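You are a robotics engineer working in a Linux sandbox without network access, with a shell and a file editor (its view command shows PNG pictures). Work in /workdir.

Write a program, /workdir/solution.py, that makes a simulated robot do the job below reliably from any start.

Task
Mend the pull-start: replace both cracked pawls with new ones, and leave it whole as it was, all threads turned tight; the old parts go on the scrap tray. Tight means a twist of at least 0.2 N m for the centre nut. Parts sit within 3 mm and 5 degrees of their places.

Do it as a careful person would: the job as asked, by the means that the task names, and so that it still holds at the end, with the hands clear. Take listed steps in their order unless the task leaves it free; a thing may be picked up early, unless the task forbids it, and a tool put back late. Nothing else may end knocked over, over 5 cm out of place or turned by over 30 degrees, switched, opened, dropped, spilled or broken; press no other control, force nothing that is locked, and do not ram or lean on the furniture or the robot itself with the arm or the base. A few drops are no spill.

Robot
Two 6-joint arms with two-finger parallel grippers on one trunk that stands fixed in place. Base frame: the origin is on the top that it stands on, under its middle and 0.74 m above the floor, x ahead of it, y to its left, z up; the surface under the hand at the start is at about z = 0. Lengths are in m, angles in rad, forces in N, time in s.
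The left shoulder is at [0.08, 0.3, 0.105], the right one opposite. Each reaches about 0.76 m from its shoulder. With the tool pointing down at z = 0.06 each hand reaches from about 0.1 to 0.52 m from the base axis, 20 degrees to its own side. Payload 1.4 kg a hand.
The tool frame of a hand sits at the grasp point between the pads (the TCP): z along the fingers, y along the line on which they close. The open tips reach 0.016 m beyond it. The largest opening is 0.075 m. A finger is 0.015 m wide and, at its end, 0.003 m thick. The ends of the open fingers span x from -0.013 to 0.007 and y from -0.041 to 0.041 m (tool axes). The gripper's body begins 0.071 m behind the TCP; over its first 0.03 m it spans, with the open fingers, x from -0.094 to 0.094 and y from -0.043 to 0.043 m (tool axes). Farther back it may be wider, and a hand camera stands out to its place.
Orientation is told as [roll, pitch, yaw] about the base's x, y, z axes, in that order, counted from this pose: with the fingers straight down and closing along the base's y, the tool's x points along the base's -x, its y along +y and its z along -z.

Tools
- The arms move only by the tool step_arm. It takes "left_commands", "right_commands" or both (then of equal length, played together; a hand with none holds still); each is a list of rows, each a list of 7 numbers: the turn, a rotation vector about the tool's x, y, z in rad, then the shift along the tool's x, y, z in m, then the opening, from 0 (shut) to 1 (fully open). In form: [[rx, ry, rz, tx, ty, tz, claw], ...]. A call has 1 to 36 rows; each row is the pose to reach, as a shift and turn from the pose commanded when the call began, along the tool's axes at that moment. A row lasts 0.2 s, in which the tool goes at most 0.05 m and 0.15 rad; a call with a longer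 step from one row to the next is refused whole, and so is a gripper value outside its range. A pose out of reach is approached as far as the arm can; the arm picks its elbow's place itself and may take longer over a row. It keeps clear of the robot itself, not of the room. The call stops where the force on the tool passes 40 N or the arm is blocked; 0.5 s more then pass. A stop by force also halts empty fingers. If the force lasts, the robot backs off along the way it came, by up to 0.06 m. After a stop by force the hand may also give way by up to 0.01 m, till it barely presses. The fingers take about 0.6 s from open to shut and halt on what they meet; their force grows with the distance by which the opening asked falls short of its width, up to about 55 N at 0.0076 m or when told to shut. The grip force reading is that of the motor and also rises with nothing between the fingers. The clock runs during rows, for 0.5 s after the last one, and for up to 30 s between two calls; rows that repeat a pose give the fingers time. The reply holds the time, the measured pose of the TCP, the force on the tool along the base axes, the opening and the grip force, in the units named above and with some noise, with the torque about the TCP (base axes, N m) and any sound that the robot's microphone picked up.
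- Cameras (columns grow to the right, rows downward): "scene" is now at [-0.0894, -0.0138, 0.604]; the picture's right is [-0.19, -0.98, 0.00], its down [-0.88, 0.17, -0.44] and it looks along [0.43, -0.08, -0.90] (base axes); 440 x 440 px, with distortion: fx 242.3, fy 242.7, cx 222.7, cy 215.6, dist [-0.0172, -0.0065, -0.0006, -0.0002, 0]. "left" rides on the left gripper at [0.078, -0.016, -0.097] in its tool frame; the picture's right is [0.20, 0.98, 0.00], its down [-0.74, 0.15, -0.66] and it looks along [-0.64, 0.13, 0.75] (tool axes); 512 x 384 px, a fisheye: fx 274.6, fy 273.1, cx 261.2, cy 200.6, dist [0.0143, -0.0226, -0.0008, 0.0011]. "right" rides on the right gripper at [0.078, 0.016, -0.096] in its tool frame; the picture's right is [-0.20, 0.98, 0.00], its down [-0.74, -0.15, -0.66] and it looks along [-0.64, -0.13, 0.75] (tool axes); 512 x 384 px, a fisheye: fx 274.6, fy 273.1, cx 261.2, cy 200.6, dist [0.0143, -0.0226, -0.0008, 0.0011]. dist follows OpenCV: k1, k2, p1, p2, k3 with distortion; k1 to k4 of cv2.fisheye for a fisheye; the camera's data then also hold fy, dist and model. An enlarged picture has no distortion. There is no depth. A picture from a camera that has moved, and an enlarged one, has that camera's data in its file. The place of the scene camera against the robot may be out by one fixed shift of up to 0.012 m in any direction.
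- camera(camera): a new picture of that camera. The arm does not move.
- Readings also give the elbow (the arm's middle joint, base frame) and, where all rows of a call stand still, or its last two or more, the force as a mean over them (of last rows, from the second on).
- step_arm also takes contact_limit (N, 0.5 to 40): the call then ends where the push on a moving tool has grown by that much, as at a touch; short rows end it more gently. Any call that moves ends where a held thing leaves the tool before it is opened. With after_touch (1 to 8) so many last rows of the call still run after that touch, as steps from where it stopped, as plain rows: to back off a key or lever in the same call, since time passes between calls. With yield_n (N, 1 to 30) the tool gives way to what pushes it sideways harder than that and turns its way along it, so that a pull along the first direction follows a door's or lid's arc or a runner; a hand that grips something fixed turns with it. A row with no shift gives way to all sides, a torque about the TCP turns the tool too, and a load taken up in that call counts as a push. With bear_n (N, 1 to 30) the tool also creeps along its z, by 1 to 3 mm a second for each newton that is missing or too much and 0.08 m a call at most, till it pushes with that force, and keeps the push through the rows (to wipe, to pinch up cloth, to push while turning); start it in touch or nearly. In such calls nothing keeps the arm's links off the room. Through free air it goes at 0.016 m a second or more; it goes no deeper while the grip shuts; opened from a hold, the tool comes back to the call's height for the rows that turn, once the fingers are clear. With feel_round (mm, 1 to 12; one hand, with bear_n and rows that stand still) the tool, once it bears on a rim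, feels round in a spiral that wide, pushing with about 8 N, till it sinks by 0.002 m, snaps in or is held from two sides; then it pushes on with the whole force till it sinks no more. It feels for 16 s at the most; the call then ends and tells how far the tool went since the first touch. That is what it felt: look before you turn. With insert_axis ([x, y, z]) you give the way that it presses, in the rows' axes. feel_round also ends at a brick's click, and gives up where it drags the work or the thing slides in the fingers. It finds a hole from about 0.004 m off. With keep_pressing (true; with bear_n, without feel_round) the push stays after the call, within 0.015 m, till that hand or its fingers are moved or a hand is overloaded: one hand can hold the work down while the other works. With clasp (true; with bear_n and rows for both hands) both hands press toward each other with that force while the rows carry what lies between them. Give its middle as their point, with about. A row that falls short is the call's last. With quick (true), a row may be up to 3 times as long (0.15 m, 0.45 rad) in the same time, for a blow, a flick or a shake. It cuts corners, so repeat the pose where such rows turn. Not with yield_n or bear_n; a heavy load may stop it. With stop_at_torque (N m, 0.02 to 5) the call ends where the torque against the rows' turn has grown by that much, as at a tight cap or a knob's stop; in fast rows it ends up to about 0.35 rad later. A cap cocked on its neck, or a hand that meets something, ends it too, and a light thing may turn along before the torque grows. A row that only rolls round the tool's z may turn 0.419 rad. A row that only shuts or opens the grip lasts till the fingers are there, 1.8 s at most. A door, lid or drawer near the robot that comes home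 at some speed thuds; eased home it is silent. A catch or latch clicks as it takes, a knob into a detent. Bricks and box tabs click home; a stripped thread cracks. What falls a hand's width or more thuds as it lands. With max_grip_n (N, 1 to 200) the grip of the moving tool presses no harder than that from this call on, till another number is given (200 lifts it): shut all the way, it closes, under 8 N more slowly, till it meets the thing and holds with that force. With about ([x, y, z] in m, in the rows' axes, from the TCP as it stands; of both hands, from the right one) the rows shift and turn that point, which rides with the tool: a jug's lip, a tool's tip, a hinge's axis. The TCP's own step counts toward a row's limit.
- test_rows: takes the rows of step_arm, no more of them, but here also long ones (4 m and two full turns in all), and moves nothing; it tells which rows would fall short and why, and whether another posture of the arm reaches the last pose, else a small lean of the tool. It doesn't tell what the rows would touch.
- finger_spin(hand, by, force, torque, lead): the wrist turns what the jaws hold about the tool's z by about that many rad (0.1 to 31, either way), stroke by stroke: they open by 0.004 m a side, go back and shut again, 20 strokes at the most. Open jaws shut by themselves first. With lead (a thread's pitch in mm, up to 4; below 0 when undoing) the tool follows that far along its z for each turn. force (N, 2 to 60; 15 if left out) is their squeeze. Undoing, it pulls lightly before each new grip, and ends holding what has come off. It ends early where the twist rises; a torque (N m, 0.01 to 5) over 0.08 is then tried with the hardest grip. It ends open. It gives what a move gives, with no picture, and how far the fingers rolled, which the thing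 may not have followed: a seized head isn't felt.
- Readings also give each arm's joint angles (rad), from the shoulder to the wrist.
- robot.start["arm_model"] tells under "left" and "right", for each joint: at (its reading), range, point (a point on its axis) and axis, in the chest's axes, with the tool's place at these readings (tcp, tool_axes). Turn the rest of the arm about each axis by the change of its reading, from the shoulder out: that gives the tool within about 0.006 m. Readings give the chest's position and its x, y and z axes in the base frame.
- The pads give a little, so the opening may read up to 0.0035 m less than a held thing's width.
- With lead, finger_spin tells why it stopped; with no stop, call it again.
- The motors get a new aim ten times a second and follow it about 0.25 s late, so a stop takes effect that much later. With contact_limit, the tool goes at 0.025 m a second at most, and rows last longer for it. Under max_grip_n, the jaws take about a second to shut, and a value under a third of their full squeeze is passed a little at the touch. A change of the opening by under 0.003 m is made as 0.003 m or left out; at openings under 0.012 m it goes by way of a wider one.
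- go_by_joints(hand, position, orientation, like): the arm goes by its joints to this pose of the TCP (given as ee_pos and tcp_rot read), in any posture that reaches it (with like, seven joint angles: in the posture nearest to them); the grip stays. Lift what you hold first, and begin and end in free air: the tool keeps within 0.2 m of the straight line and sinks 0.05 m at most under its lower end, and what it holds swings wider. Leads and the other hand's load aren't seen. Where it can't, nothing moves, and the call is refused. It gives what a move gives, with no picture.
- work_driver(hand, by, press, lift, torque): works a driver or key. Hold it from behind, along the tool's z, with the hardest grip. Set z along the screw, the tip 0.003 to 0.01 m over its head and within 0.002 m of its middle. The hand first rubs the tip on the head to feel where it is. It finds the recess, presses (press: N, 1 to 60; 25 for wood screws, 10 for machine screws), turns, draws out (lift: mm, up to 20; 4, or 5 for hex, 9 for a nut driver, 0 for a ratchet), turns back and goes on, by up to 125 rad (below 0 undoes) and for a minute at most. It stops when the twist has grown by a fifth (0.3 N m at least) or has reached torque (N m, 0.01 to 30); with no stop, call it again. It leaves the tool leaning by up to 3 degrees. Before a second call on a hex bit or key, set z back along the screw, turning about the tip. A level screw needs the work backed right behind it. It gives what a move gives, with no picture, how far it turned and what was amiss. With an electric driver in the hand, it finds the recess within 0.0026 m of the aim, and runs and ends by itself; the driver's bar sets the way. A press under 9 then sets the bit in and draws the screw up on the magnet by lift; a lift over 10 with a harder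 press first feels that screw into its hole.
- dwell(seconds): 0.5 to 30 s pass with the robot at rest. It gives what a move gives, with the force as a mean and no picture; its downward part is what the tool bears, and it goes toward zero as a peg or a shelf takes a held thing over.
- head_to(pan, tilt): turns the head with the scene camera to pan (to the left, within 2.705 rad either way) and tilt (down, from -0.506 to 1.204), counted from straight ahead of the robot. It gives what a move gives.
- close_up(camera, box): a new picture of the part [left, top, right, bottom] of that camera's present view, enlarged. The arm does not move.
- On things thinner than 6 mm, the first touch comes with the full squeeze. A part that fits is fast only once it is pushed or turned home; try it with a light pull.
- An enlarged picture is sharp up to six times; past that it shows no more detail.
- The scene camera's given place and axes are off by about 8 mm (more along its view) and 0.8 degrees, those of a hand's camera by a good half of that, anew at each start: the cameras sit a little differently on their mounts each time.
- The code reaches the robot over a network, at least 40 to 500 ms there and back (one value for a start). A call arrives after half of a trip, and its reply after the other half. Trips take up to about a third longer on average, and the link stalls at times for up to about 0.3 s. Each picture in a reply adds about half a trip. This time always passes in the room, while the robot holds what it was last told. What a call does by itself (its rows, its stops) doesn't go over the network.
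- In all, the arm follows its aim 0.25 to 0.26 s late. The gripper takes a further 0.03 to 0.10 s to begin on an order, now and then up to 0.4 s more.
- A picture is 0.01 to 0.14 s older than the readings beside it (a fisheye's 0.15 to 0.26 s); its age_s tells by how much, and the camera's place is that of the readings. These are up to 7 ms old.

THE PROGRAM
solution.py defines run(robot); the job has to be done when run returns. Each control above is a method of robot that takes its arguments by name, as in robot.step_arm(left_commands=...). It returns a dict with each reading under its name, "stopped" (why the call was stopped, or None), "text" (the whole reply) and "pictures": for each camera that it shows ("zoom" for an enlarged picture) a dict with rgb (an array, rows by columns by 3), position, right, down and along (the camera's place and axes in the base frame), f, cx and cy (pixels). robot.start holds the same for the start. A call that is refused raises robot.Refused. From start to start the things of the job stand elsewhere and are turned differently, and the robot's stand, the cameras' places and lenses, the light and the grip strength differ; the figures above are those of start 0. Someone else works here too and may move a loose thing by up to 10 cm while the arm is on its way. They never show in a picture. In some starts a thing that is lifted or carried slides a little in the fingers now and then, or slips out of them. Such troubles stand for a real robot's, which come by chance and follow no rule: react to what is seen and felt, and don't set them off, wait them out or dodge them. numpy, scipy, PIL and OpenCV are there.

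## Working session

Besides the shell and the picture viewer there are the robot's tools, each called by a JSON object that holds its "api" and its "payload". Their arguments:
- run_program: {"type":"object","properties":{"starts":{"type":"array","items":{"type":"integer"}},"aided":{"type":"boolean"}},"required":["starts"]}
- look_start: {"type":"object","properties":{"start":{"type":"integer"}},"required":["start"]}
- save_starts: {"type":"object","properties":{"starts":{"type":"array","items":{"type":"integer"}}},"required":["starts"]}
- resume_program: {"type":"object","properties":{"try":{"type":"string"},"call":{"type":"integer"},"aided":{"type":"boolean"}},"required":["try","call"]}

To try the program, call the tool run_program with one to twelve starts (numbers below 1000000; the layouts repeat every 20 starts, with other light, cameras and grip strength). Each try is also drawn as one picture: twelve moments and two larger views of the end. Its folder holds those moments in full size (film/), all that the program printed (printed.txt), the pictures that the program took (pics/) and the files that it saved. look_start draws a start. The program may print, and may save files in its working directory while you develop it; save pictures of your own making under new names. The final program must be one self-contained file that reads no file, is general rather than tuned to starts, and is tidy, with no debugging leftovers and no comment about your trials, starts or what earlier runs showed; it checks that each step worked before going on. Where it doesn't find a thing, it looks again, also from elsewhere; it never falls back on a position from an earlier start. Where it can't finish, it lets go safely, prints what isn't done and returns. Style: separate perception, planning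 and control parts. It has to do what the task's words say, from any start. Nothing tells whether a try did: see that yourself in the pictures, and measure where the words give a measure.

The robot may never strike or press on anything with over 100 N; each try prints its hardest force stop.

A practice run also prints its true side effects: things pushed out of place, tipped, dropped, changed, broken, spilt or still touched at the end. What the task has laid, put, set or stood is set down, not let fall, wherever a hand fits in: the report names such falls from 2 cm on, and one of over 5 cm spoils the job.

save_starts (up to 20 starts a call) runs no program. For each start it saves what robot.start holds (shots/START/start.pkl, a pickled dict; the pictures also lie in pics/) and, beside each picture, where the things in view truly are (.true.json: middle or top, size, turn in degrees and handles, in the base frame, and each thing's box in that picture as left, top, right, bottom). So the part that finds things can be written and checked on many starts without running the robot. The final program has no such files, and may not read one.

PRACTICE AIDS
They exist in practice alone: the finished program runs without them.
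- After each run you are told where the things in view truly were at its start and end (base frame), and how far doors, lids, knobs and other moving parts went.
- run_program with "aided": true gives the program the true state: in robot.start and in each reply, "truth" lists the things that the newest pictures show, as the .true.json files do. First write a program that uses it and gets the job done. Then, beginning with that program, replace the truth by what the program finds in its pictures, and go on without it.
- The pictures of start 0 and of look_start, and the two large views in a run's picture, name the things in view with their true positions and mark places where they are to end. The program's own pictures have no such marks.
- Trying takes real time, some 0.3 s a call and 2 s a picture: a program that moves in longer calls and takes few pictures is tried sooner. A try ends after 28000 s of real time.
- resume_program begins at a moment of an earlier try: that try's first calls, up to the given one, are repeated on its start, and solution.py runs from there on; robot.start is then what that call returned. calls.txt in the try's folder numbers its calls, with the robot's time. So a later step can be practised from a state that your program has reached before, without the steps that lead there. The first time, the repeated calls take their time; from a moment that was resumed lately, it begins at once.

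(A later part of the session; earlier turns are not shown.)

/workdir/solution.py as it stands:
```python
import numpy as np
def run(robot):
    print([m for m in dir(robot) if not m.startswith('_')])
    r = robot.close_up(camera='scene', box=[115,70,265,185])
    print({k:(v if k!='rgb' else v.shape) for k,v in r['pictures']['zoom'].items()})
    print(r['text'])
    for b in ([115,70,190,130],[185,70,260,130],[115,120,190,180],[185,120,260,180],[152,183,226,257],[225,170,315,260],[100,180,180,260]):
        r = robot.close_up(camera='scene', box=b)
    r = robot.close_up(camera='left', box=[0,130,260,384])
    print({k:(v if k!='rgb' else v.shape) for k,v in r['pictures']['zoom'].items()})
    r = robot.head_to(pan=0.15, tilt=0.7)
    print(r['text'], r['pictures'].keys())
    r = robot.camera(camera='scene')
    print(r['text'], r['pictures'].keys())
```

```bash
cd /workdir; ls runs/003_start1 runs/003_start1/*/; cat runs/003_start1/calls.txt; python3 -c "
from PIL import Image
import glob
fs=sorted(glob.glob('runs/003_start1/pics/*zoom*.png'))
print(fs)
im=Image.new('RGB',(440*4,440*2))
for i,f in enumerate(fs[:8]): im.paste(Image.open(f),(440*(i%4),440*(i//4)))
im.save('/tmp/a.png')
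"
```

```text
runs/003_start1:
calls.txt
film
film.png
pics
printed.txt
solution.py

runs/003_start1/film/:
00_0s.png
01_0s.png
02_5s.png
03_5s.png
04_5s.png
05_5s.png
06_5s.png
07_5s.png
08_5s.png
09_5s.png
10_6s.png
11_6s.png

runs/003_start1/pics/:
000_left.json
000_left.png
000_right.json
000_right.png
000_scene.json
000_scene.png
001_zoom.json
001_zoom.png
002_zoom.json
002_zoom.png
003_zoom.json
003_zoom.png
004_zoom.json
004_zoom.png
005_zoom.json
005_zoom.png
006_zoom.json
006_zoom.png
007_zoom.json
007_zoom.png
008_zoom.json
008_zoom.png
009_zoom.json
009_zoom.png
012_scene.json
012_scene.png
1 0.2 s close_up
2 0.6 s close_up
3 1.0 s close_up
4 1.4 s close_up
5 1.8 s close_up
6 2.2 s close_up
7 2.6 s close_up
8 3.1 s close_up
9 3.5 s close_up
10 5.1 s head_to
11 5.4 s camera
['runs/003_start1/pics/001_zoom.png', 'runs/003_start1/pics/002_zoom.png', 'runs/003_start1/pics/003_zoom.png', 'runs/003_start1/pics/004_zoom.png', 'runs/003_start1/pics/005_zoom.png', 'runs/003_start1/pics/006_zoom.png', 'runs/003_start1/pics/007_zoom.png', 'runs/003_start1/pics/008_zoom.png', 'runs/003_start1/pics/009_zoom.png']
```

View /tmp/a.png

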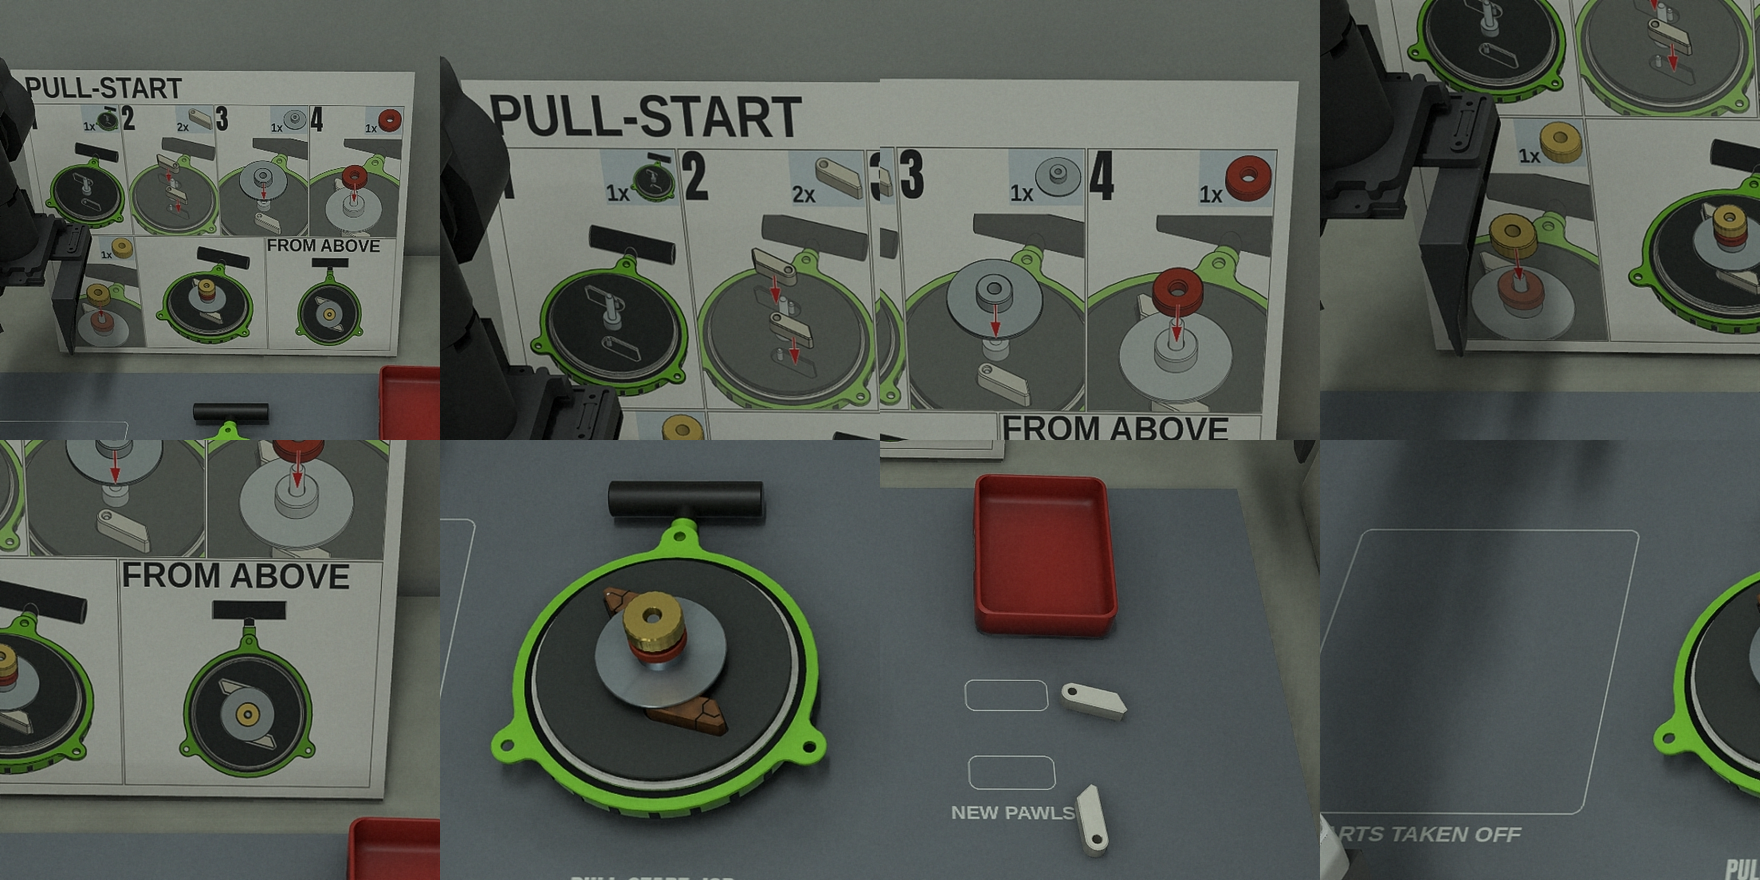

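```bash
cd /workdir; python3 -c "
from PIL import Image
import glob
fs=sorted(glob.glob('runs/003_start1/pics/*zoom*.png'))
im=Image.new('RGB',(1760,880))
im.paste(Image.open(fs[1]).crop((60,140,440,400)).resize((1140,780),Image.LANCZOS),(0,0))
im.paste(Image.open(fs[5]).crop((120,120,320,320)).resize((620,620),Image.LANCZOS),(1140,0))
im.save('/tmp/a.png')
print(Image.open('runs/003_start1/film.png').size, Image.open('runs/003_start1/film/00_0s.png').size)
"
```

```text
(1280, 1000) (640, 400)
```

View /tmp/a.png

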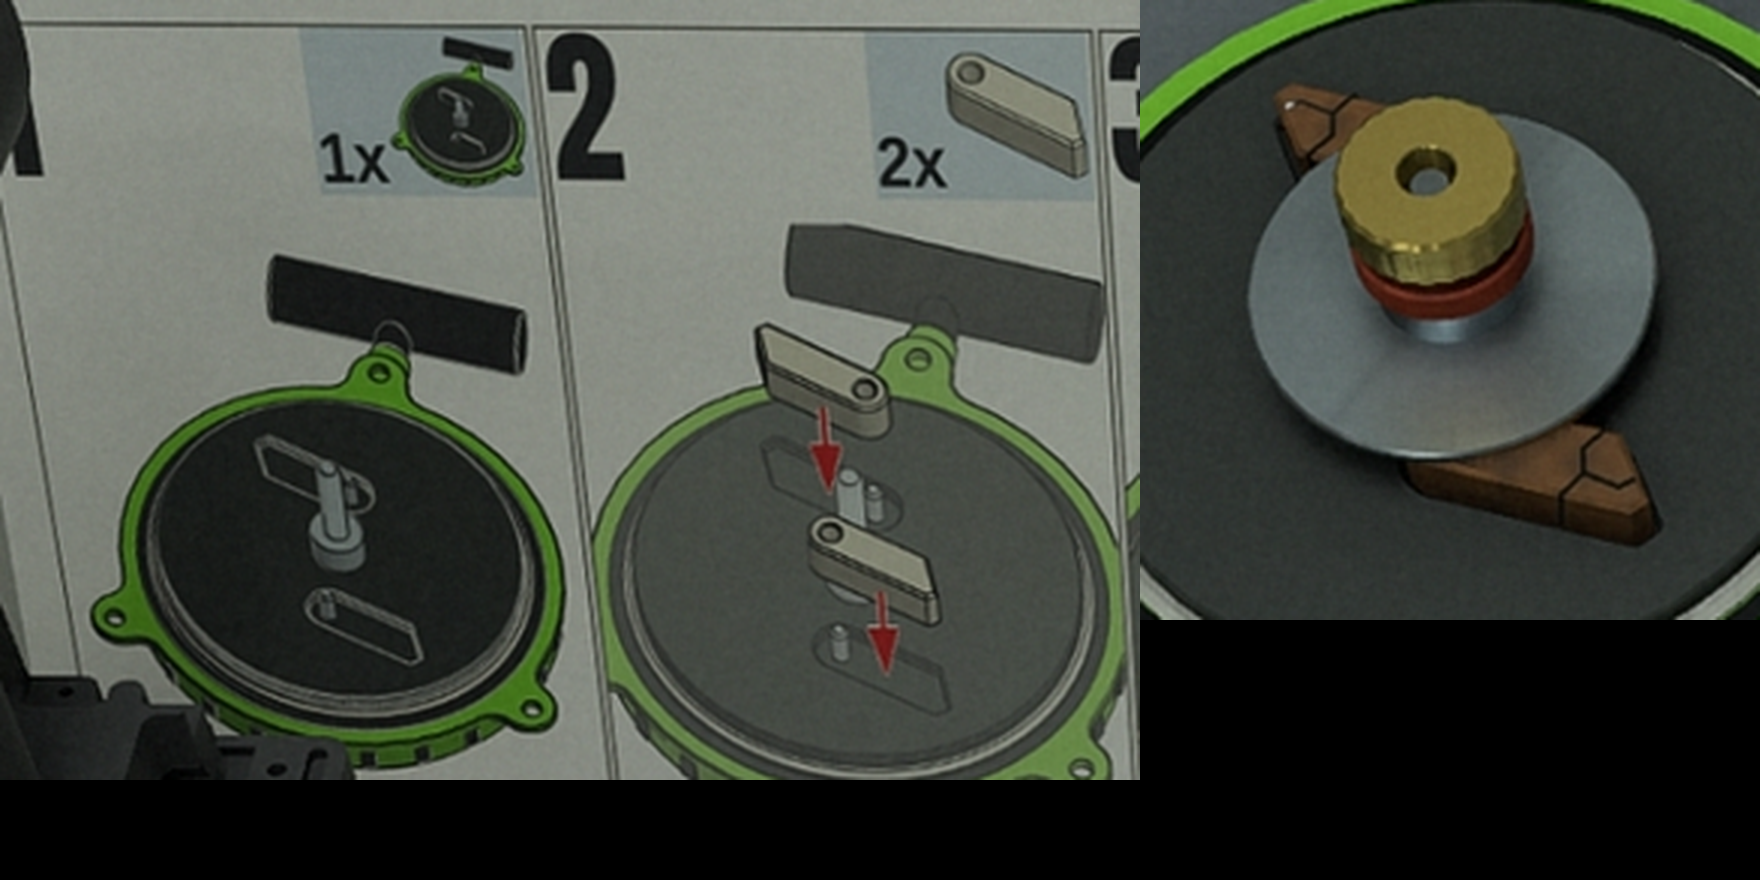

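View /workdir/runs/003_start1/film.png

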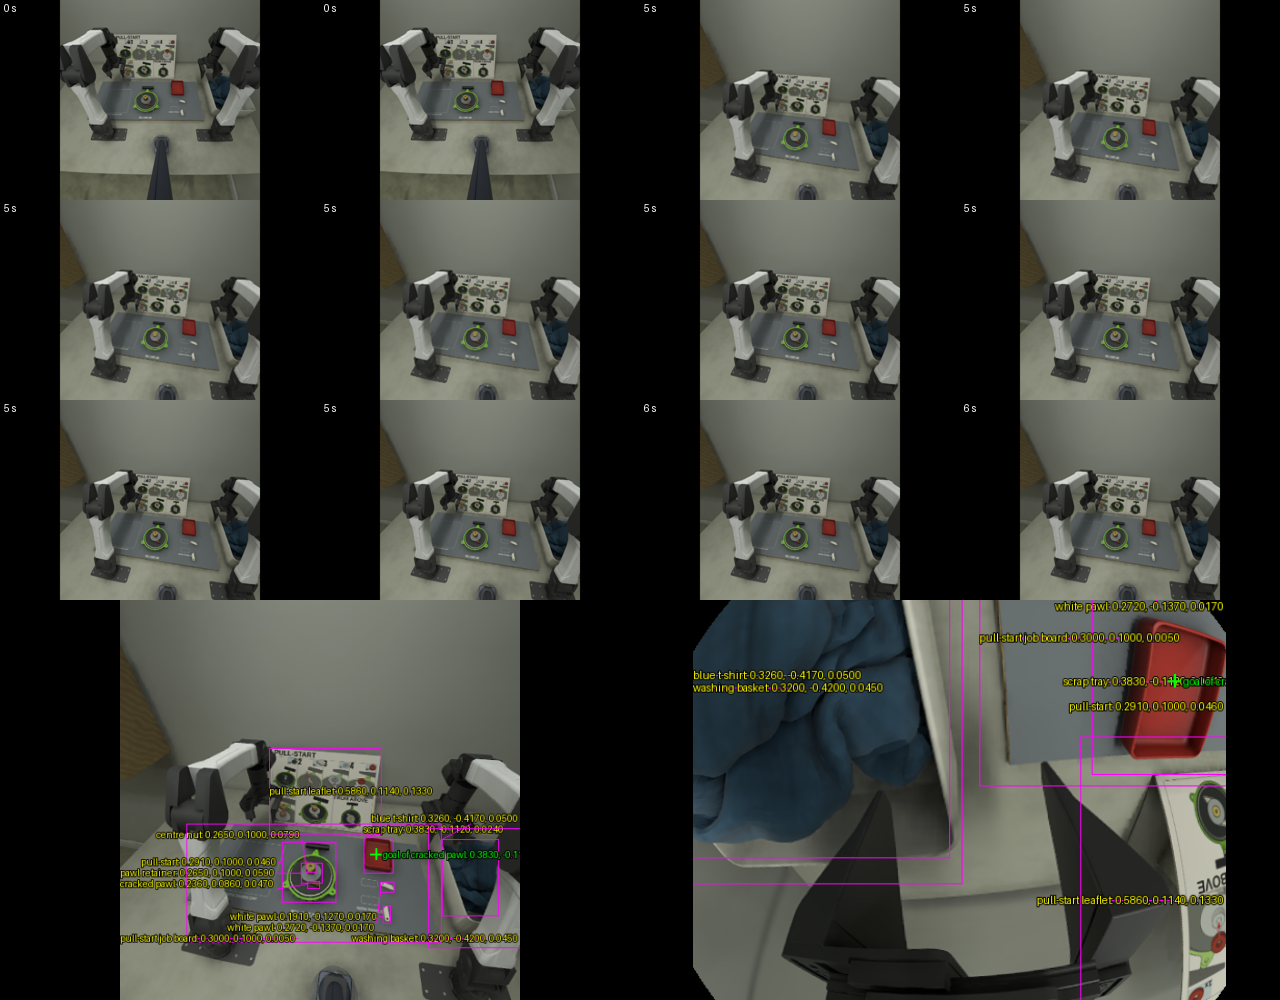

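```bash
mkdir -p /workdir/dev; cd /workdir; cat > dev/lib0.py <<'EOF'
import numpy as np, time, pickle
from scipy.spatial.transform import Rotation as Rot
np.set_printoptions(precision=4, suppress=True, linewidth=200)
R0 = np.diag([-1., 1., -1.])
def rot_of(rpy): return Rot.from_euler('xyz', rpy).as_matrix() @ R0
def down(yaw): return rot_of([0, 0, yaw])
class Arm:
    def __init__(s, robot, side):
        s.robot, s.side = robot, side
        s.take(robot.start)
        s.cp, s.cR = s.p.copy(), s.R.copy()
        s.claw = s.w / 0.075
    def take(s, r):
        s.r = r
        s.p = np.array(r[s.side + '_ee_pos']); s.R = rot_of(r[s.side + '_tcp_rot'])
        s.w = r[s.side + '_grip_width']; s.q = np.array(r[s.side + '_joint angles'])
        s.F = np.array(r[s.side + '_ft_force'])
        return r
    def rows(s, poses, claw=None, **kw):
        if claw is not None: s.claw = claw
        rows = [list(Rot.from_matrix(s.cR.T @ R).as_rotvec()) + list(s.cR.T @ (p - s.cp)) + [min(1, s.claw)] for p, R in poses]
        rows = [[float(v) for v in r] for r in rows]
        r = s.robot.step_arm(**{s.side + '_commands': rows}, **kw)
        s.cp, s.cR = poses[-1][0].copy(), poses[-1][1].copy()
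        return s.take(r)
    def go(s, p, R=None, claw=None, step=0.03, hold=1, **kw):
        p = np.array(p, float); R = s.cR if R is None else R
        rv = Rot.from_matrix(s.cR.T @ R).as_rotvec()
        n = max(1, int(np.ceil(max(np.linalg.norm(p - s.cp) / step, np.linalg.norm(rv) / 0.13))))
        poses = [(s.cp + (p - s.cp) * k / n, s.cR @ Rot.from_rotvec(rv * k / n).as_matrix()) for k in range(1, n + 1)]
        return s.rows(poses + [poses[-1]] * hold, claw, **kw)
    def show(s, tag=''):
        print(tag, 't', s.r['time_s'], 'p', s.p, 'err mm', (s.p - s.cp) * 1e3, 'rot err deg', np.degrees(Rot.from_matrix(s.R @ s.cR.T).as_rotvec()).round(2), 'q', s.q, 'F', s.F, 'w', s.w, s.r['stopped'])
EOF
cat dev/lib0.py > solution.py; cat >> solution.py <<'EOF'
def run(robot):
    L = Arm(robot, 'left')
    t0=time.time()
    r = L.go([0.33, 0.25, 0.16], down(-0.5)); L.show()
    print(time.time()-t0, r.keys(), r['pictures'].keys()); print(r['text'])
    r = L.go([0.265, 0.1, 0.14], down(-1.0)); L.show()
    t0=time.time(); robot.camera(camera='left'); print(time.time()-t0)
    r = L.go([0.265, 0.1, 0.115], down(np.radians(-105))); L.show()
    robot.camera(camera='left')
    robot.close_up(camera='left', box=[130,60,390,320])
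    robot.close_up(camera='left', box=[200,130,330,260])
    robot.camera(camera='scene')
    for ax in range(3):
        for d in [1,1,1,1,1,-1,-1,-1,-1,-1,-1,-1,-1]:
            e=np.zeros(3); e[ax]=d*0.001
            L.go(L.cp+e); L.show(f'{ax} {d}')
EOF
```

```text
(no output)
```

{"api": "run_program", "payload": {"starts": [1], "aided": true}}

```text
start 1: the program ran to its end; ended at 55 s after 47 calls; force stops 0; side effects: none; picture: runs/004_start1/film.png
truly, at the start (base frame, m): white pawl middle [0.191, -0.127, 0.017], turned 5.0 degrees; white pawl middle [0.272, -0.137, 0.017], turned -106.0 degrees; pawl retainer middle [0.265, 0.1, 0.059], turned -90.0 degrees; centre nut middle [0.265, 0.1, 0.079], turned -90.0 degrees; cracked pawl middle [0.236, 0.086, 0.047], turned -105.0 degrees; cracked pawl middle [0.294, 0.114, 0.047], turned 75.0 degrees; scrap tray middle [0.383, -0.112, 0.024], turned 178.0 degrees; blue t-shirt middle [0.326, -0.417, 0.05], its own corners (two of the hem, then the upper outer ends) [[0.369, -0.318, 0.006], [0.35, -0.35, 0.005], [0.286, -0.32, 0.034], [0.301, -0.32, 0.008]], the middle of its top edge [0.305, -0.475, 0.082], 12% lying open; washing basket middle [0.32, -0.42, 0.045], turned 0.0 degrees; pull-start job board middle [0.3, 0.1, 0.005], turned -90.0 degrees; pull-start middle [0.291, 0.1, 0.046], turned -90.0 degrees; pull-start leaflet middle [0.586, 0.114, 0.133], turned -91.0 degrees
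truly, at the end (base frame, m): white pawl middle [0.191, -0.127, 0.017], turned 5.0 degrees; white pawl middle [0.272, -0.137, 0.017], turned -106.0 degrees; pawl retainer middle [0.265, 0.1, 0.059], turned -90.0 degrees; friction washer middle [0.265, 0.1, 0.068], turned -90.0 degrees; centre nut middle [0.265, 0.1, 0.079], turned -90.0 degrees; cracked pawl middle [0.236, 0.086, 0.047], turned -105.0 degrees; cracked pawl middle [0.294, 0.114, 0.047], turned 75.0 degrees; scrap tray middle [0.383, -0.112, 0.024], turned 178.0 degrees; pull-start middle [0.291, 0.1, 0.046], turned -90.0 degrees; pull-start job board middle [0.3, 0.1, 0.005], turned -90.0 degrees; blue t-shirt middle [0.326, -0.417, 0.05], its own corners (two of the hem, then the upper outer ends) [[0.369, -0.318, 0.006], [0.35, -0.35, 0.005], [0.286, -0.32, 0.034], [0.301, -0.32, 0.008]], the middle of its top edge [0.305, -0.475, 0.082], 12% lying open; washing basket middle [0.32, -0.42, 0.045], turned 0.0 degrees; pull-start leaflet middle [0.586, 0.114, 0.133], turned -91.0 degrees
  0.4 -1.8] w 0.075 None
1 -1 t 39.3 p [0.2608 0.0995 0.1154] err mm [-1.2  2.5  0.4] rot err deg [ 0.03  0.11 -0.02] q [ 0.908  0.14   0.     1.716  1.288  1.569 -0.925] F [-0.5  1.8 -1.4] w 0.075 None
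2 1 t 40.5 p [0.2616 0.0983 0.1162] err mm [-0.4  1.3  0.2] rot err deg [-0.25 -0.05  0.03] q [ 0.908  0.14   0.     1.71   1.29   1.569 -0.925] F [-0.9  2.2 -0.7] w 0.075 None
2 1 t 41.7 p [0.2617 0.0981 0.1166] err mm [-0.3  1.1 -0.4] rot err deg [-0.25 -0.05  0.03] q [ 0.909  0.14   0.     1.709  1.29   1.569 -0.925] F [-0.8  1.6 -0.4] w 0.075 None
2 1 t 42.9 p [0.2619 0.0979 0.1176] err mm [-0.1  0.9 -0.4] rot err deg [-0.28 -0.16  0.03] q [ 0.908  0.14   0.     1.703  1.293  1.569 -0.925] F [-1.3  2.2 -2. ] w 0.075 None
2 1 t 44.1 p [0.2616 0.0982 0.1178] err mm [-0.4  1.2 -1.2] rot err deg [-0.25 -0.05  0.03] q [ 0.908  0.14   0.     1.703  1.295  1.569 -0.925] F [-0.9  1.5 -0.7] w 0.075 None
2 1 t 45.3 p [0.2618 0.0978 0.1194] err mm [-0.2  0.8 -0.6] rot err deg [-0.28 -0.16  0.03] q [ 0.909  0.14   0.     1.696  1.3    1.569 -0.923] F [-1.2  2.4 -1.7] w 0.075 None
2 -1 t 46.5 p [0.2619 0.0977 0.1195] err mm [-0.1  0.7  0.5] rot err deg [-0.28 -0.16  0.03] q [ 0.909  0.14   0.     1.696  1.299  1.569 -0.923] F [-0.5  1.6 -0.5] w 0.075 None
2 -1 t 47.6 p [0.262  0.0976 0.1194] err mm [0.  0.6 1.4] rot err deg [-0.28 -0.16  0.03] q [ 0.909  0.141  0.     1.696  1.299  1.569 -0.923] F [-1.4  1.2 -1.1] w 0.075 None
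2 -1 t 48.8 p [0.262  0.0976 0.1194] err mm [0.  0.6 2.4] rot err deg [-0.39 -0.13  0.03] q [ 0.909  0.141  0.     1.696  1.299  1.569 -0.923] F [-0.2  0.4 -0.5] w 0.075 None
2 -1 t 50.0 p [0.2621 0.0973 0.1193] err mm [0.1 0.3 3.3] rot err deg [-0.39 -0.13  0.03] q [ 0.909  0.141  0.     1.696  1.297  1.569 -0.923] F [-0.4 -0.1  0.8] w 0.075 None
2 -1 t 51.2 p [0.2631 0.0967 0.1188] err mm [ 1.1 -0.3  3.8] rot err deg [-0.49 -0.28  0.09] q [ 0.908  0.141  0.     1.698  1.293  1.569 -0.923] F [ 0.3 -0.4  0.3] w 0.075 None
2 -1 t 52.4 p [0.2626 0.0967 0.1173] err mm [ 0.6 -0.3  3.3] rot err deg [-0.49 -0.28 -0.02] q [ 0.909  0.141  0.     1.702  1.288  1.569 -0.923] F [ 0.3 -0.6  1.5] w 0.075 None
2 -1 t 53.6 p [0.2626 0.0967 0.1173] err mm [ 0.6 -0.3  4.3] rot err deg [-0.49 -0.28 -0.02] q [ 0.909  0.141  0.     1.703  1.288  1.569 -0.923] F [ 0.1 -1.1  0.8] w 0.075 None
2 -1 t 54.8 p [0.2626 0.0971 0.1158] err mm [0.6 0.1 3.8] rot err deg [-0.35 -0.2   0.09] q [ 0.908  0.141  0.     1.709  1.283  1.569 -0.923] F [ 1.6 -0.6  1.3] w 0.075 None
```

```bash
cd /workdir; head -c 7500 runs/004_start1/printed.txt | cut -c1-220 | grep -v "^right_\|^chest"; ls runs/004_start1/pics | grep png | tr '\n' ' '
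```

```text
 t 1.7 p [0.3342 0.2491 0.1587] err mm [ 4.2 -0.9 -1.3] rot err deg [-0.34 -0.14  0.52] q [ 0.222  0.192  0.     1.478  1.466  1.566 -0.267] F [ 2.  -0.3  0.6] w 0.075 None
2.2476446628570557 dict_keys(['stopped', 'text', 'time_s', 'left_ee_pos', 'left_tcp_rot', 'left_ft_force', 'left_moment', 'left_grip_width', 'left_grasp_force', 'left_joint angles', 'left_elbow', 'right_ee_pos', 'right_t
time_s: 1.7
left_ee_pos: [0.3342, 0.2491, 0.1587]
left_tcp_rot: [-0.004, -0.005, -0.491]
left_ft_force: [2.0, -0.3, 0.6]
left_moment: [-0.01, -0.04, 0.05]
left_grip_width: 0.075
left_grasp_force: 0.1
left_joint angles: [0.222, 0.192, 0.0, 1.478, 1.466, 1.566, -0.267]
left_elbow: [0.1289, 0.2841, 0.3639]
left joints allow a turn about the tool's z of: [1.745, -2.443]
head pan, tilt: [0.009, 1.005]
 t 3.9 p [0.2619 0.102  0.1404] err mm [-3.1  2.   0.4] rot err deg [-0.01  0.33 -0.11] q [ 0.803  0.211  0.     1.531  1.403  1.567 -0.197] F [-1.9  1.5 -1.3] w 0.075 None
2.050325870513916
 t 6.7 p [0.2646 0.0996 0.1146] err mm [-0.4 -0.4 -0.4] rot err deg [0.27 0.35 0.89] q [ 0.897  0.155  0.     1.7    1.293  1.569 -0.92 ] F [ 1.3 -2.   0.6] w 0.075 None
0 1 t 9.5 p [0.2649 0.0999 0.1145] err mm [-1.1 -0.1 -0.5] rot err deg [0.27 0.34 0.78] q [ 0.895  0.155  0.     1.7    1.293  1.569 -0.923] F [ 1.4 -1.2  0.7] w 0.075 None
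0 1 t 10.7 p [0.2658 0.1001 0.1144] err mm [-1.2  0.1 -0.6] rot err deg [0.27 0.34 0.72] q [ 0.894  0.155  0.     1.7    1.293  1.569 -0.927] F [ 0.4 -1.2 -0.1] w 0.075 None
0 1 t 11.9 p [0.2667 0.1    0.1144] err mm [-1.3  0.  -0.6] rot err deg [0.21 0.36 0.44] q [ 0.892  0.157  0.     1.7    1.292  1.569 -0.935] F [-0.2  0.5 -0.1] w 0.075 None
0 1 t 13.1 p [0.2668 0.0999 0.1145] err mm [-2.2 -0.1 -0.5] rot err deg [0.18 0.25 0.44] q [ 0.892  0.157  0.     1.7    1.292  1.569 -0.935] F [-1.   0.3  0.2] w 0.075 None
0 1 t 14.3 p [0.2673 0.1002 0.1144] err mm [-2.7  0.2 -0.6] rot err deg [0.18 0.25 0.32] q [ 0.888  0.157  0.     1.698  1.292  1.569 -0.939] F [-0.7  0.9 -0.2] w 0.075 None
0 -1 t 15.5 p [0.2674 0.1002 0.1144] err mm [-1.6  0.2 -0.6] rot err deg [0.18 0.25 0.32] q [ 0.888  0.157  0.     1.698  1.292  1.569 -0.939] F [-1.4  0.9 -0.8] w 0.075 None
0 -1 t 16.7 p [0.2672 0.0999 0.1144] err mm [-0.8 -0.1 -0.6] rot err deg [0.18 0.25 0.32] q [ 0.89   0.157  0.     1.698  1.292  1.569 -0.939] F [ 0.3 -0.6 -0.9] w 0.075 None
0 -1 t 17.9 p [0.267  0.0997 0.1145] err mm [ 0.  -0.3 -0.5] rot err deg [0.18 0.25 0.21] q [ 0.892  0.155  0.     1.698  1.292  1.569 -0.939] F [ 0.1  1.2 -0.2] w 0.075 None
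0 -1 t 19.0 p [0.2667 0.0995 0.1145] err mm [ 0.7 -0.5 -0.5] rot err deg [0.2  0.3  0.09] q [ 0.892  0.155  0.     1.7    1.292  1.569 -0.937] F [ 0.9 -0.3  0.5] w 0.075 None
0 -1 t 20.2 p [0.2663 0.0993 0.1145] err mm [ 1.3 -0.7 -0.5] rot err deg [0.2  0.3  0.09] q [ 0.894  0.155  0.     1.7    1.292  1.569 -0.937] F [ 1.3 -1.   0.6] w 0.075 None
0 -1 t 21.5 p [0.2658 0.0993 0.1145] err mm [ 1.8 -0.7 -0.5] rot err deg [0.2  0.3  0.09] q [ 0.895  0.155  0.     1.7    1.292  1.569 -0.935] F [-0.1  0.6  0.1] w 0.075 None
0 -1 t 22.6 p [0.265  0.0983 0.1145] err mm [ 2.  -1.7 -0.5] rot err deg [0.2  0.3  0.09] q [ 0.901  0.155  0.     1.7    1.292  1.569 -0.932] F [ 2.4 -2.   1.2] w 0.075 None
0 -1 t 23.8 p [0.2641 0.0992 0.1141] err mm [ 2.1 -0.8 -0.9] rot err deg [ 0.27  0.34 -0.02] q [ 0.901  0.154  0.     1.705  1.292  1.569 -0.932] F [ 1.  -0.1  0.8] w 0.075 None
1 1 t 25.0 p [0.2636 0.1    0.114 ] err mm [ 1.6 -1.  -1. ] rot err deg [0.27 0.34 0.09] q [ 0.899  0.15   0.     1.709  1.292  1.569 -0.932] F [ 1.7 -1.3  0.1] w 0.075 None
1 1 t 26.2 p [0.2632 0.1008 0.1136] err mm [ 1.2 -1.2 -1.4] rot err deg [0.3  0.45 0.09] q [ 0.899  0.148  0.     1.712  1.292  1.569 -0.932] F [ 0.5 -1.3  0.8] w 0.075 None
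1 1 t 27.4 p [0.2629 0.1017 0.1135] err mm [ 0.9 -1.3 -1.5] rot err deg [0.41 0.42 0.09] q [ 0.897  0.145  0.     1.716  1.292  1.569 -0.932] F [ 1.2 -1.7  0.3] w 0.075 None
1 1 t 28.6 p [0.2629 0.1022 0.1141] err mm [ 0.9 -1.8 -0.9] rot err deg [0.32 0.33 0.21] q [ 0.897  0.143  0.     1.717  1.292  1.569 -0.932] F [ 1.1 -2.   0.9] w 0.075 None
1 1 t 29.8 p [0.2623 0.103  0.1138] err mm [ 0.3 -2.  -1.2] rot err deg [0.41 0.42 0.21] q [ 0.895  0.141  0.     1.721  1.292  1.569 -0.932] F [ 1.3 -2.   0.1] w 0.075 None
1 -1 t 31.0 p [0.262  0.1029 0.1136] err mm [ 0.  -1.1 -1.4] rot err deg [0.42 0.48 0.21] q [ 0.897  0.141  0.     1.721  1.29   1.569 -0.932] F [ 1.2 -2.3  0. ] w 0.075 None
1 -1 t 32.2 p [0.2616 0.1025 0.1137] err mm [-0.4 -0.5 -1.3] rot err deg [ 0.27  0.34 -0.02] q [ 0.901  0.138  0.     1.723  1.288  1.569 -0.932] F [ 1.1 -2.   0.5] w 0.075 None
1 -1 t 33.4 p [0.2617 0.1027 0.1138] err mm [-0.3  0.7 -1.2] rot err deg [0.27 0.34 0.09] q [ 0.899  0.138  0.     1.723  1.288  1.569 -0.932] F [ 1.1 -0.7  0.6] w 0.075 None
1 -1 t 34.6 p [0.2615 0.1024 0.1138] err mm [-0.5  1.4 -1.2] rot err deg [ 0.27  0.34 -0.02] q [ 0.901  0.138  0.     1.723  1.288  1.569 -0.932] F [ 0.3 -0.5  0.6] w 0.075 None
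1 -1 t 35.7 p [0.2612 0.1022 0.1138] err mm [-0.8  2.2 -1.2] rot err deg [ 0.27  0.34 -0.02] q [ 0.901  0.138  0.     1.723  1.288  1.569 -0.932] F [0.4 0.1 0.2] w 0.075 None
1 -1 t 36.9 p [0.2608 0.1016 0.114 ] err mm [-1.2  2.6 -1. ] rot err deg [ 0.27  0.34 -0.02] q [ 0.904  0.138  0.     1.723  1.288  1.569 -0.929] F [-0.4  0.5 -1.4] w 0.075 None
1 -1 t 38.1 p [0.2607 0.1006 0.1144] err mm [-1.3  2.6 -0.6] rot err deg [0.13 0.26 0.03] q [ 0.906  0.138  0.     1.719  1.288  1.569 -0.927] F [-0.4  0.4 -1.8] w 0.075 None
1 -1 t 39.3 p [0.2608 0.0995 0.1154] err mm [-1.2  2.5  0.4] rot err deg [ 0.03  0.11 -0.02] q [ 0.908  0.14   0.     1.716  1.288  1.569 -0.925] F [-0.5  1.8 -1.4] w 0.075 None
2 1 t 40.5 p [0.2616 0.0983 0.1162] err mm [-0.4  1.3  0.2] rot err deg [-0.25 -0.05  0.03] q [ 0.908  0.14   0.     1.71   1.29   1.569 -0.925] F [-0.9  2.2 -0.7] w 0.075 None
2 1 t 41.7 p [0.2617 0.0981 0.1166] err mm [-0.3  1.1 -0.4] rot err deg [-0.25 -0.05  0.03] q [ 0.909  0.14   0.     1.709  1.29   1.569 -0.925] F [-0.8  1.6 -0.4] w 0.075 None
2 1 t 42.9 p [0.2619 0.0979 0.1176] err mm [-0.1  0.9 -0.4] rot err deg [-0.28 -0.16  0.03] q [ 0.908  0.14   0.     1.703  1.293  1.569 -0.925] F [-1.3  2.2 -2. ] w 0.075 None
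2 1 t 44.1 p [0.2616 0.0982 0.1178] err mm [-0.4  1.2 -1.2] rot err deg [-0.25 -0.05  0.03] q [ 0.908  0.14   0.     1.703  1.295  1.569 -0.925] F [-0.9  1.5 -0.7] w 0.075 None
2 1 t 45.3 p [0.2618 0.0978 0.1194] err mm [-0.2  0.8 -0.6] rot err deg [-0.28 -0.16  0.03] q [ 0.909  0.14   0.     1.696  1.3    1.569 -0.923] F [-1.2  2.4 -1.7] w 0.075 None
2 -1 t 46.5 p [0.2619 0.0977 0.1195] err mm [-0.1  0.7  0.5] rot err deg [-0.28 -0.16  0.03] q [ 0.909  0.14   0.     1.696  1.299  1.569 -0.923] F [-0.5  1.6 -0.5] w 0.075 None
2 -1 t 47.6 p [0.262  0.0976 0.1194] err mm [0.  0.6 1.4] rot err deg [-0.
000_left.png 000_right.png 000_scene.png 003_left.png 006_left.png 007_zoom.png 008_zoom.png 009_scene.png 
```

```bash
cd /workdir; cat > dev/mont.py <<'EOF'
import sys
from PIL import Image, ImageDraw
def mont(fs, cols, out='/tmp/a.png', cell=512, label=True):
    rows=(len(fs)+cols-1)//cols
    im=Image.new('RGB',(cell*cols,cell*rows))
    for i,f in enumerate(fs):
        a=Image.open(f).convert('RGB') if isinstance(f,str) else Image.fromarray(f)
        s=cell/max(a.size)
        a=a.resize((int(a.size[0]*s),int(a.size[1]*s)),Image.LANCZOS)
        if label and isinstance(f,str): ImageDraw.Draw(a).text((3,3),f.split('/')[-1],fill=(255,255,0))
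        im.paste(a,(cell*(i%cols),cell*(i//cols)))
    im.save(out)
if __name__=='__main__':
    mont(sys.argv[3:],int(sys.argv[1]),cell=int(sys.argv[2]))
EOF
cd runs/004_start1/pics; python3 /workdir/dev/mont.py 2 640 003_left.png 006_left.png 007_zoom.png 008_zoom.png; cat 006_left.json; echo; cat 007_zoom.json; echo; cat 008_zoom.json
```

```text
{"position": [0.2695, 0.1791, 0.2113], "right": [0.9991, -0.0419, -0.0059], "down": [-0.0279, -0.7572, 0.6526], "along": [-0.0318, -0.6519, -0.7576], "f": 274.6, "cx": 261.2, "cy": 200.6, "fy": 273.1, "dist": [0.0143, -0.0226, -0.0008, 0.0011], "model": "fisheye", "age_s": 0.209}
{"position": [0.2695, 0.1791, 0.2113], "right": [0.9991, -0.042, -0.0059], "down": [-0.0279, -0.7572, 0.6526], "along": [-0.0319, -0.6519, -0.7576], "f": 450.4, "cx": 258.6, "cy": 280.5, "age_s": 0.197}
{"position": [0.2695, 0.1791, 0.2113], "right": [0.9991, -0.042, -0.006], "down": [-0.0279, -0.7572, 0.6526], "along": [-0.0319, -0.6519, -0.7577], "f": 1033.7, "cx": 240.3, "cy": 278.8, "age_s": 0.201}
```

View /tmp/a.png

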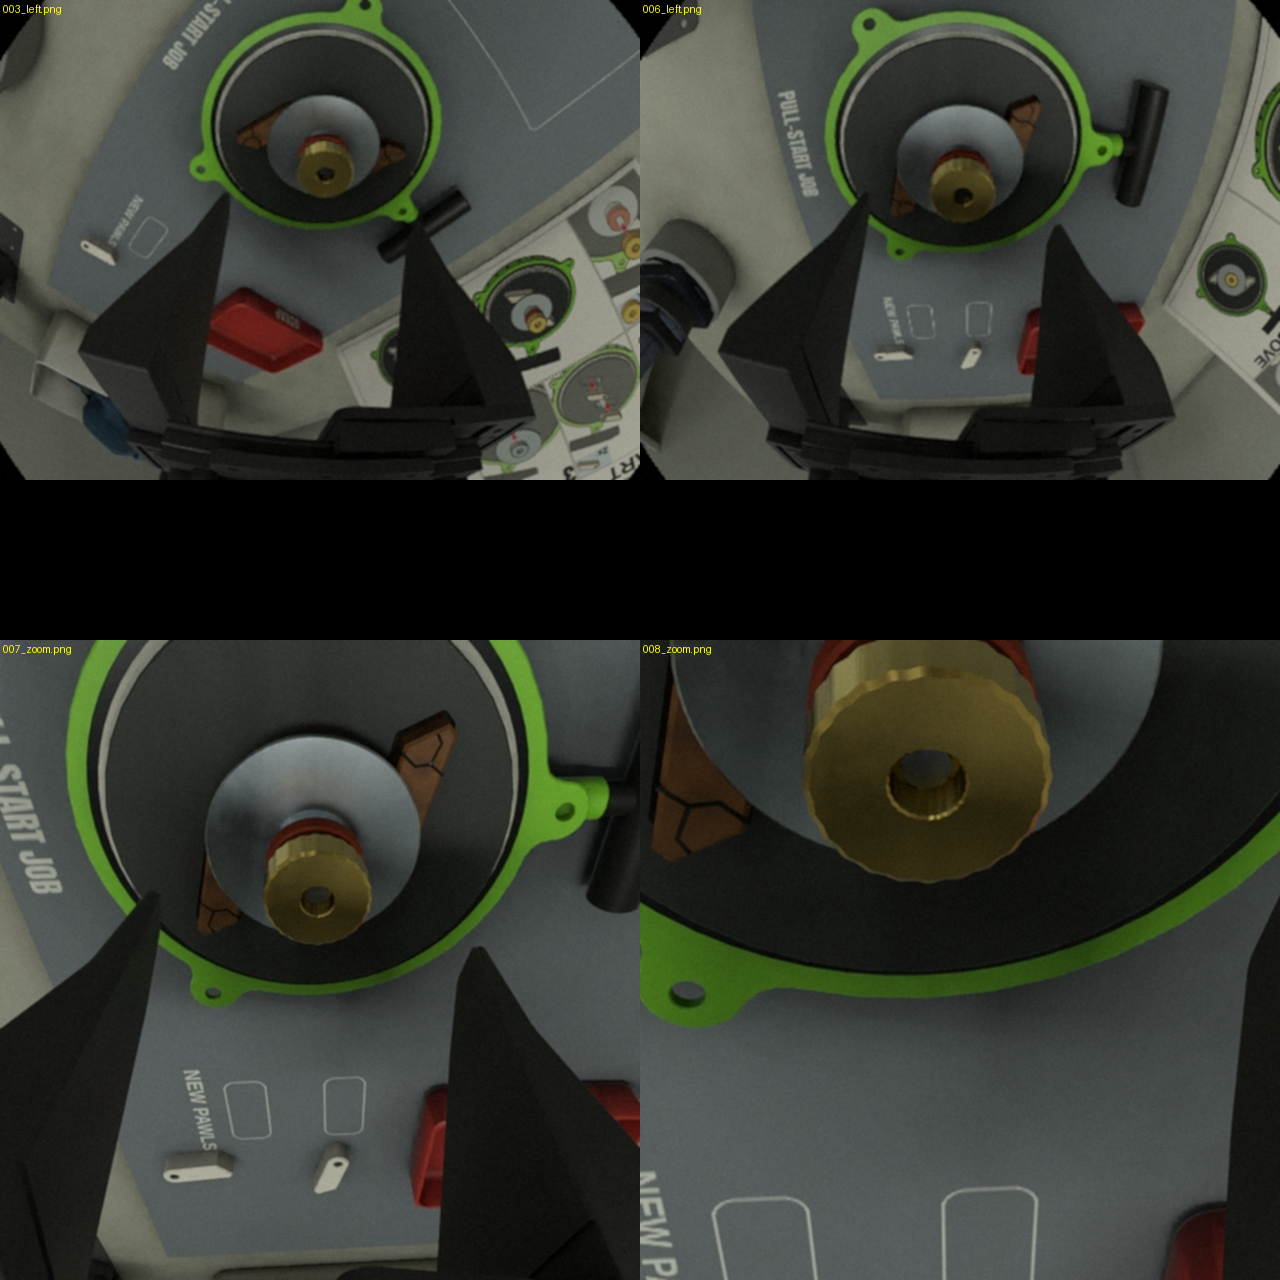

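```bash
cd /workdir; cat >> dev/lib0.py <<'EOF'
LOG=[]
def snap(robot, arm, box=None, cam=None, tag=''):
    cam = cam or arm.side
    r = robot.camera(camera=cam) if box is None else robot.close_up(camera=cam, box=[int(v) for v in box])
    pic = r['pictures'][cam if box is None else 'zoom']
    LOG.append(dict(pic=pic, cam=cam, box=box, tag=tag, side=arm.side, p=arm.p.copy(), R=arm.R.copy(), q=arm.q.copy(), w=arm.w, F=arm.F.copy()))
    return pic
def dump(robot):
    pickle.dump(dict(log=LOG, start={k:v for k,v in robot.start.items()}), open('log.pkl','wb'))
def truth(robot, name):
    return [t for t in (robot.start['truth']['things'] if isinstance(robot.start['truth'],dict) else robot.start['truth']) if t['name']==name]
EOF
cat dev/lib0.py > solution.py; cat >> solution.py <<'EOF'
def run(robot):
    L = Arm(robot, 'left')
    c = np.array(truth(robot,'centre nut')[0]['centre']); c[2]=0
    L.go([0.33, 0.25, 0.16], down(-0.5))
    for dx,dy,z,rpy in [(0,0,.16,(0,0,-45)),(0,0,.115,(0,0,-45)),(0,0,.115,(0,0,0)),(0,0,.115,(0,0,40)),(0,0,.115,(0,0,-75)),(0,0,.115,(0,0,-105)),(0,0,.115,(0,0,-135)),
                        (0,0,.16,(0,0,-105)),(0.03,0.03,.12,(0,0,-105)),(-0.04,-0.03,.12,(0,0,-105)),(0.03,-0.03,.13,(0,-20,-45)),(0.0,0.0,.13,(20,0,-45)),(0.0,0.0,.13,(-20,0,-45)),(0.0,0.0,.13,(0,-35,-45)),(0.05,0.05,.13,(0,0,-45)),(0.03,-0.08,.13,(0,0,-60))]:
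        L.go(c+[dx,dy,z], rot_of(np.radians(rpy)), hold=3); L.show()
        snap(robot,L)
        if z==.115 or rpy[0] or rpy[1]: snap(robot,L,[110,0,410,300])
    L.go(c+[0.0,0.2,0.12], down(-0.3), hold=3)
    L.go(c+[0.0,0.2,0.05], down(-0.3), hold=3)
    for claw in (1,0.6,0.37,0.17,0):
        L.go(L.cp, claw=claw, hold=5); L.show()
        snap(robot,L,tag='fingers'); snap(robot,L,[150,90,370,310],tag='fingers')
    snap(robot,L,[215,130,301,216],tag='fingers')
    dump(robot)
EOF
```

```text
(no output)
```

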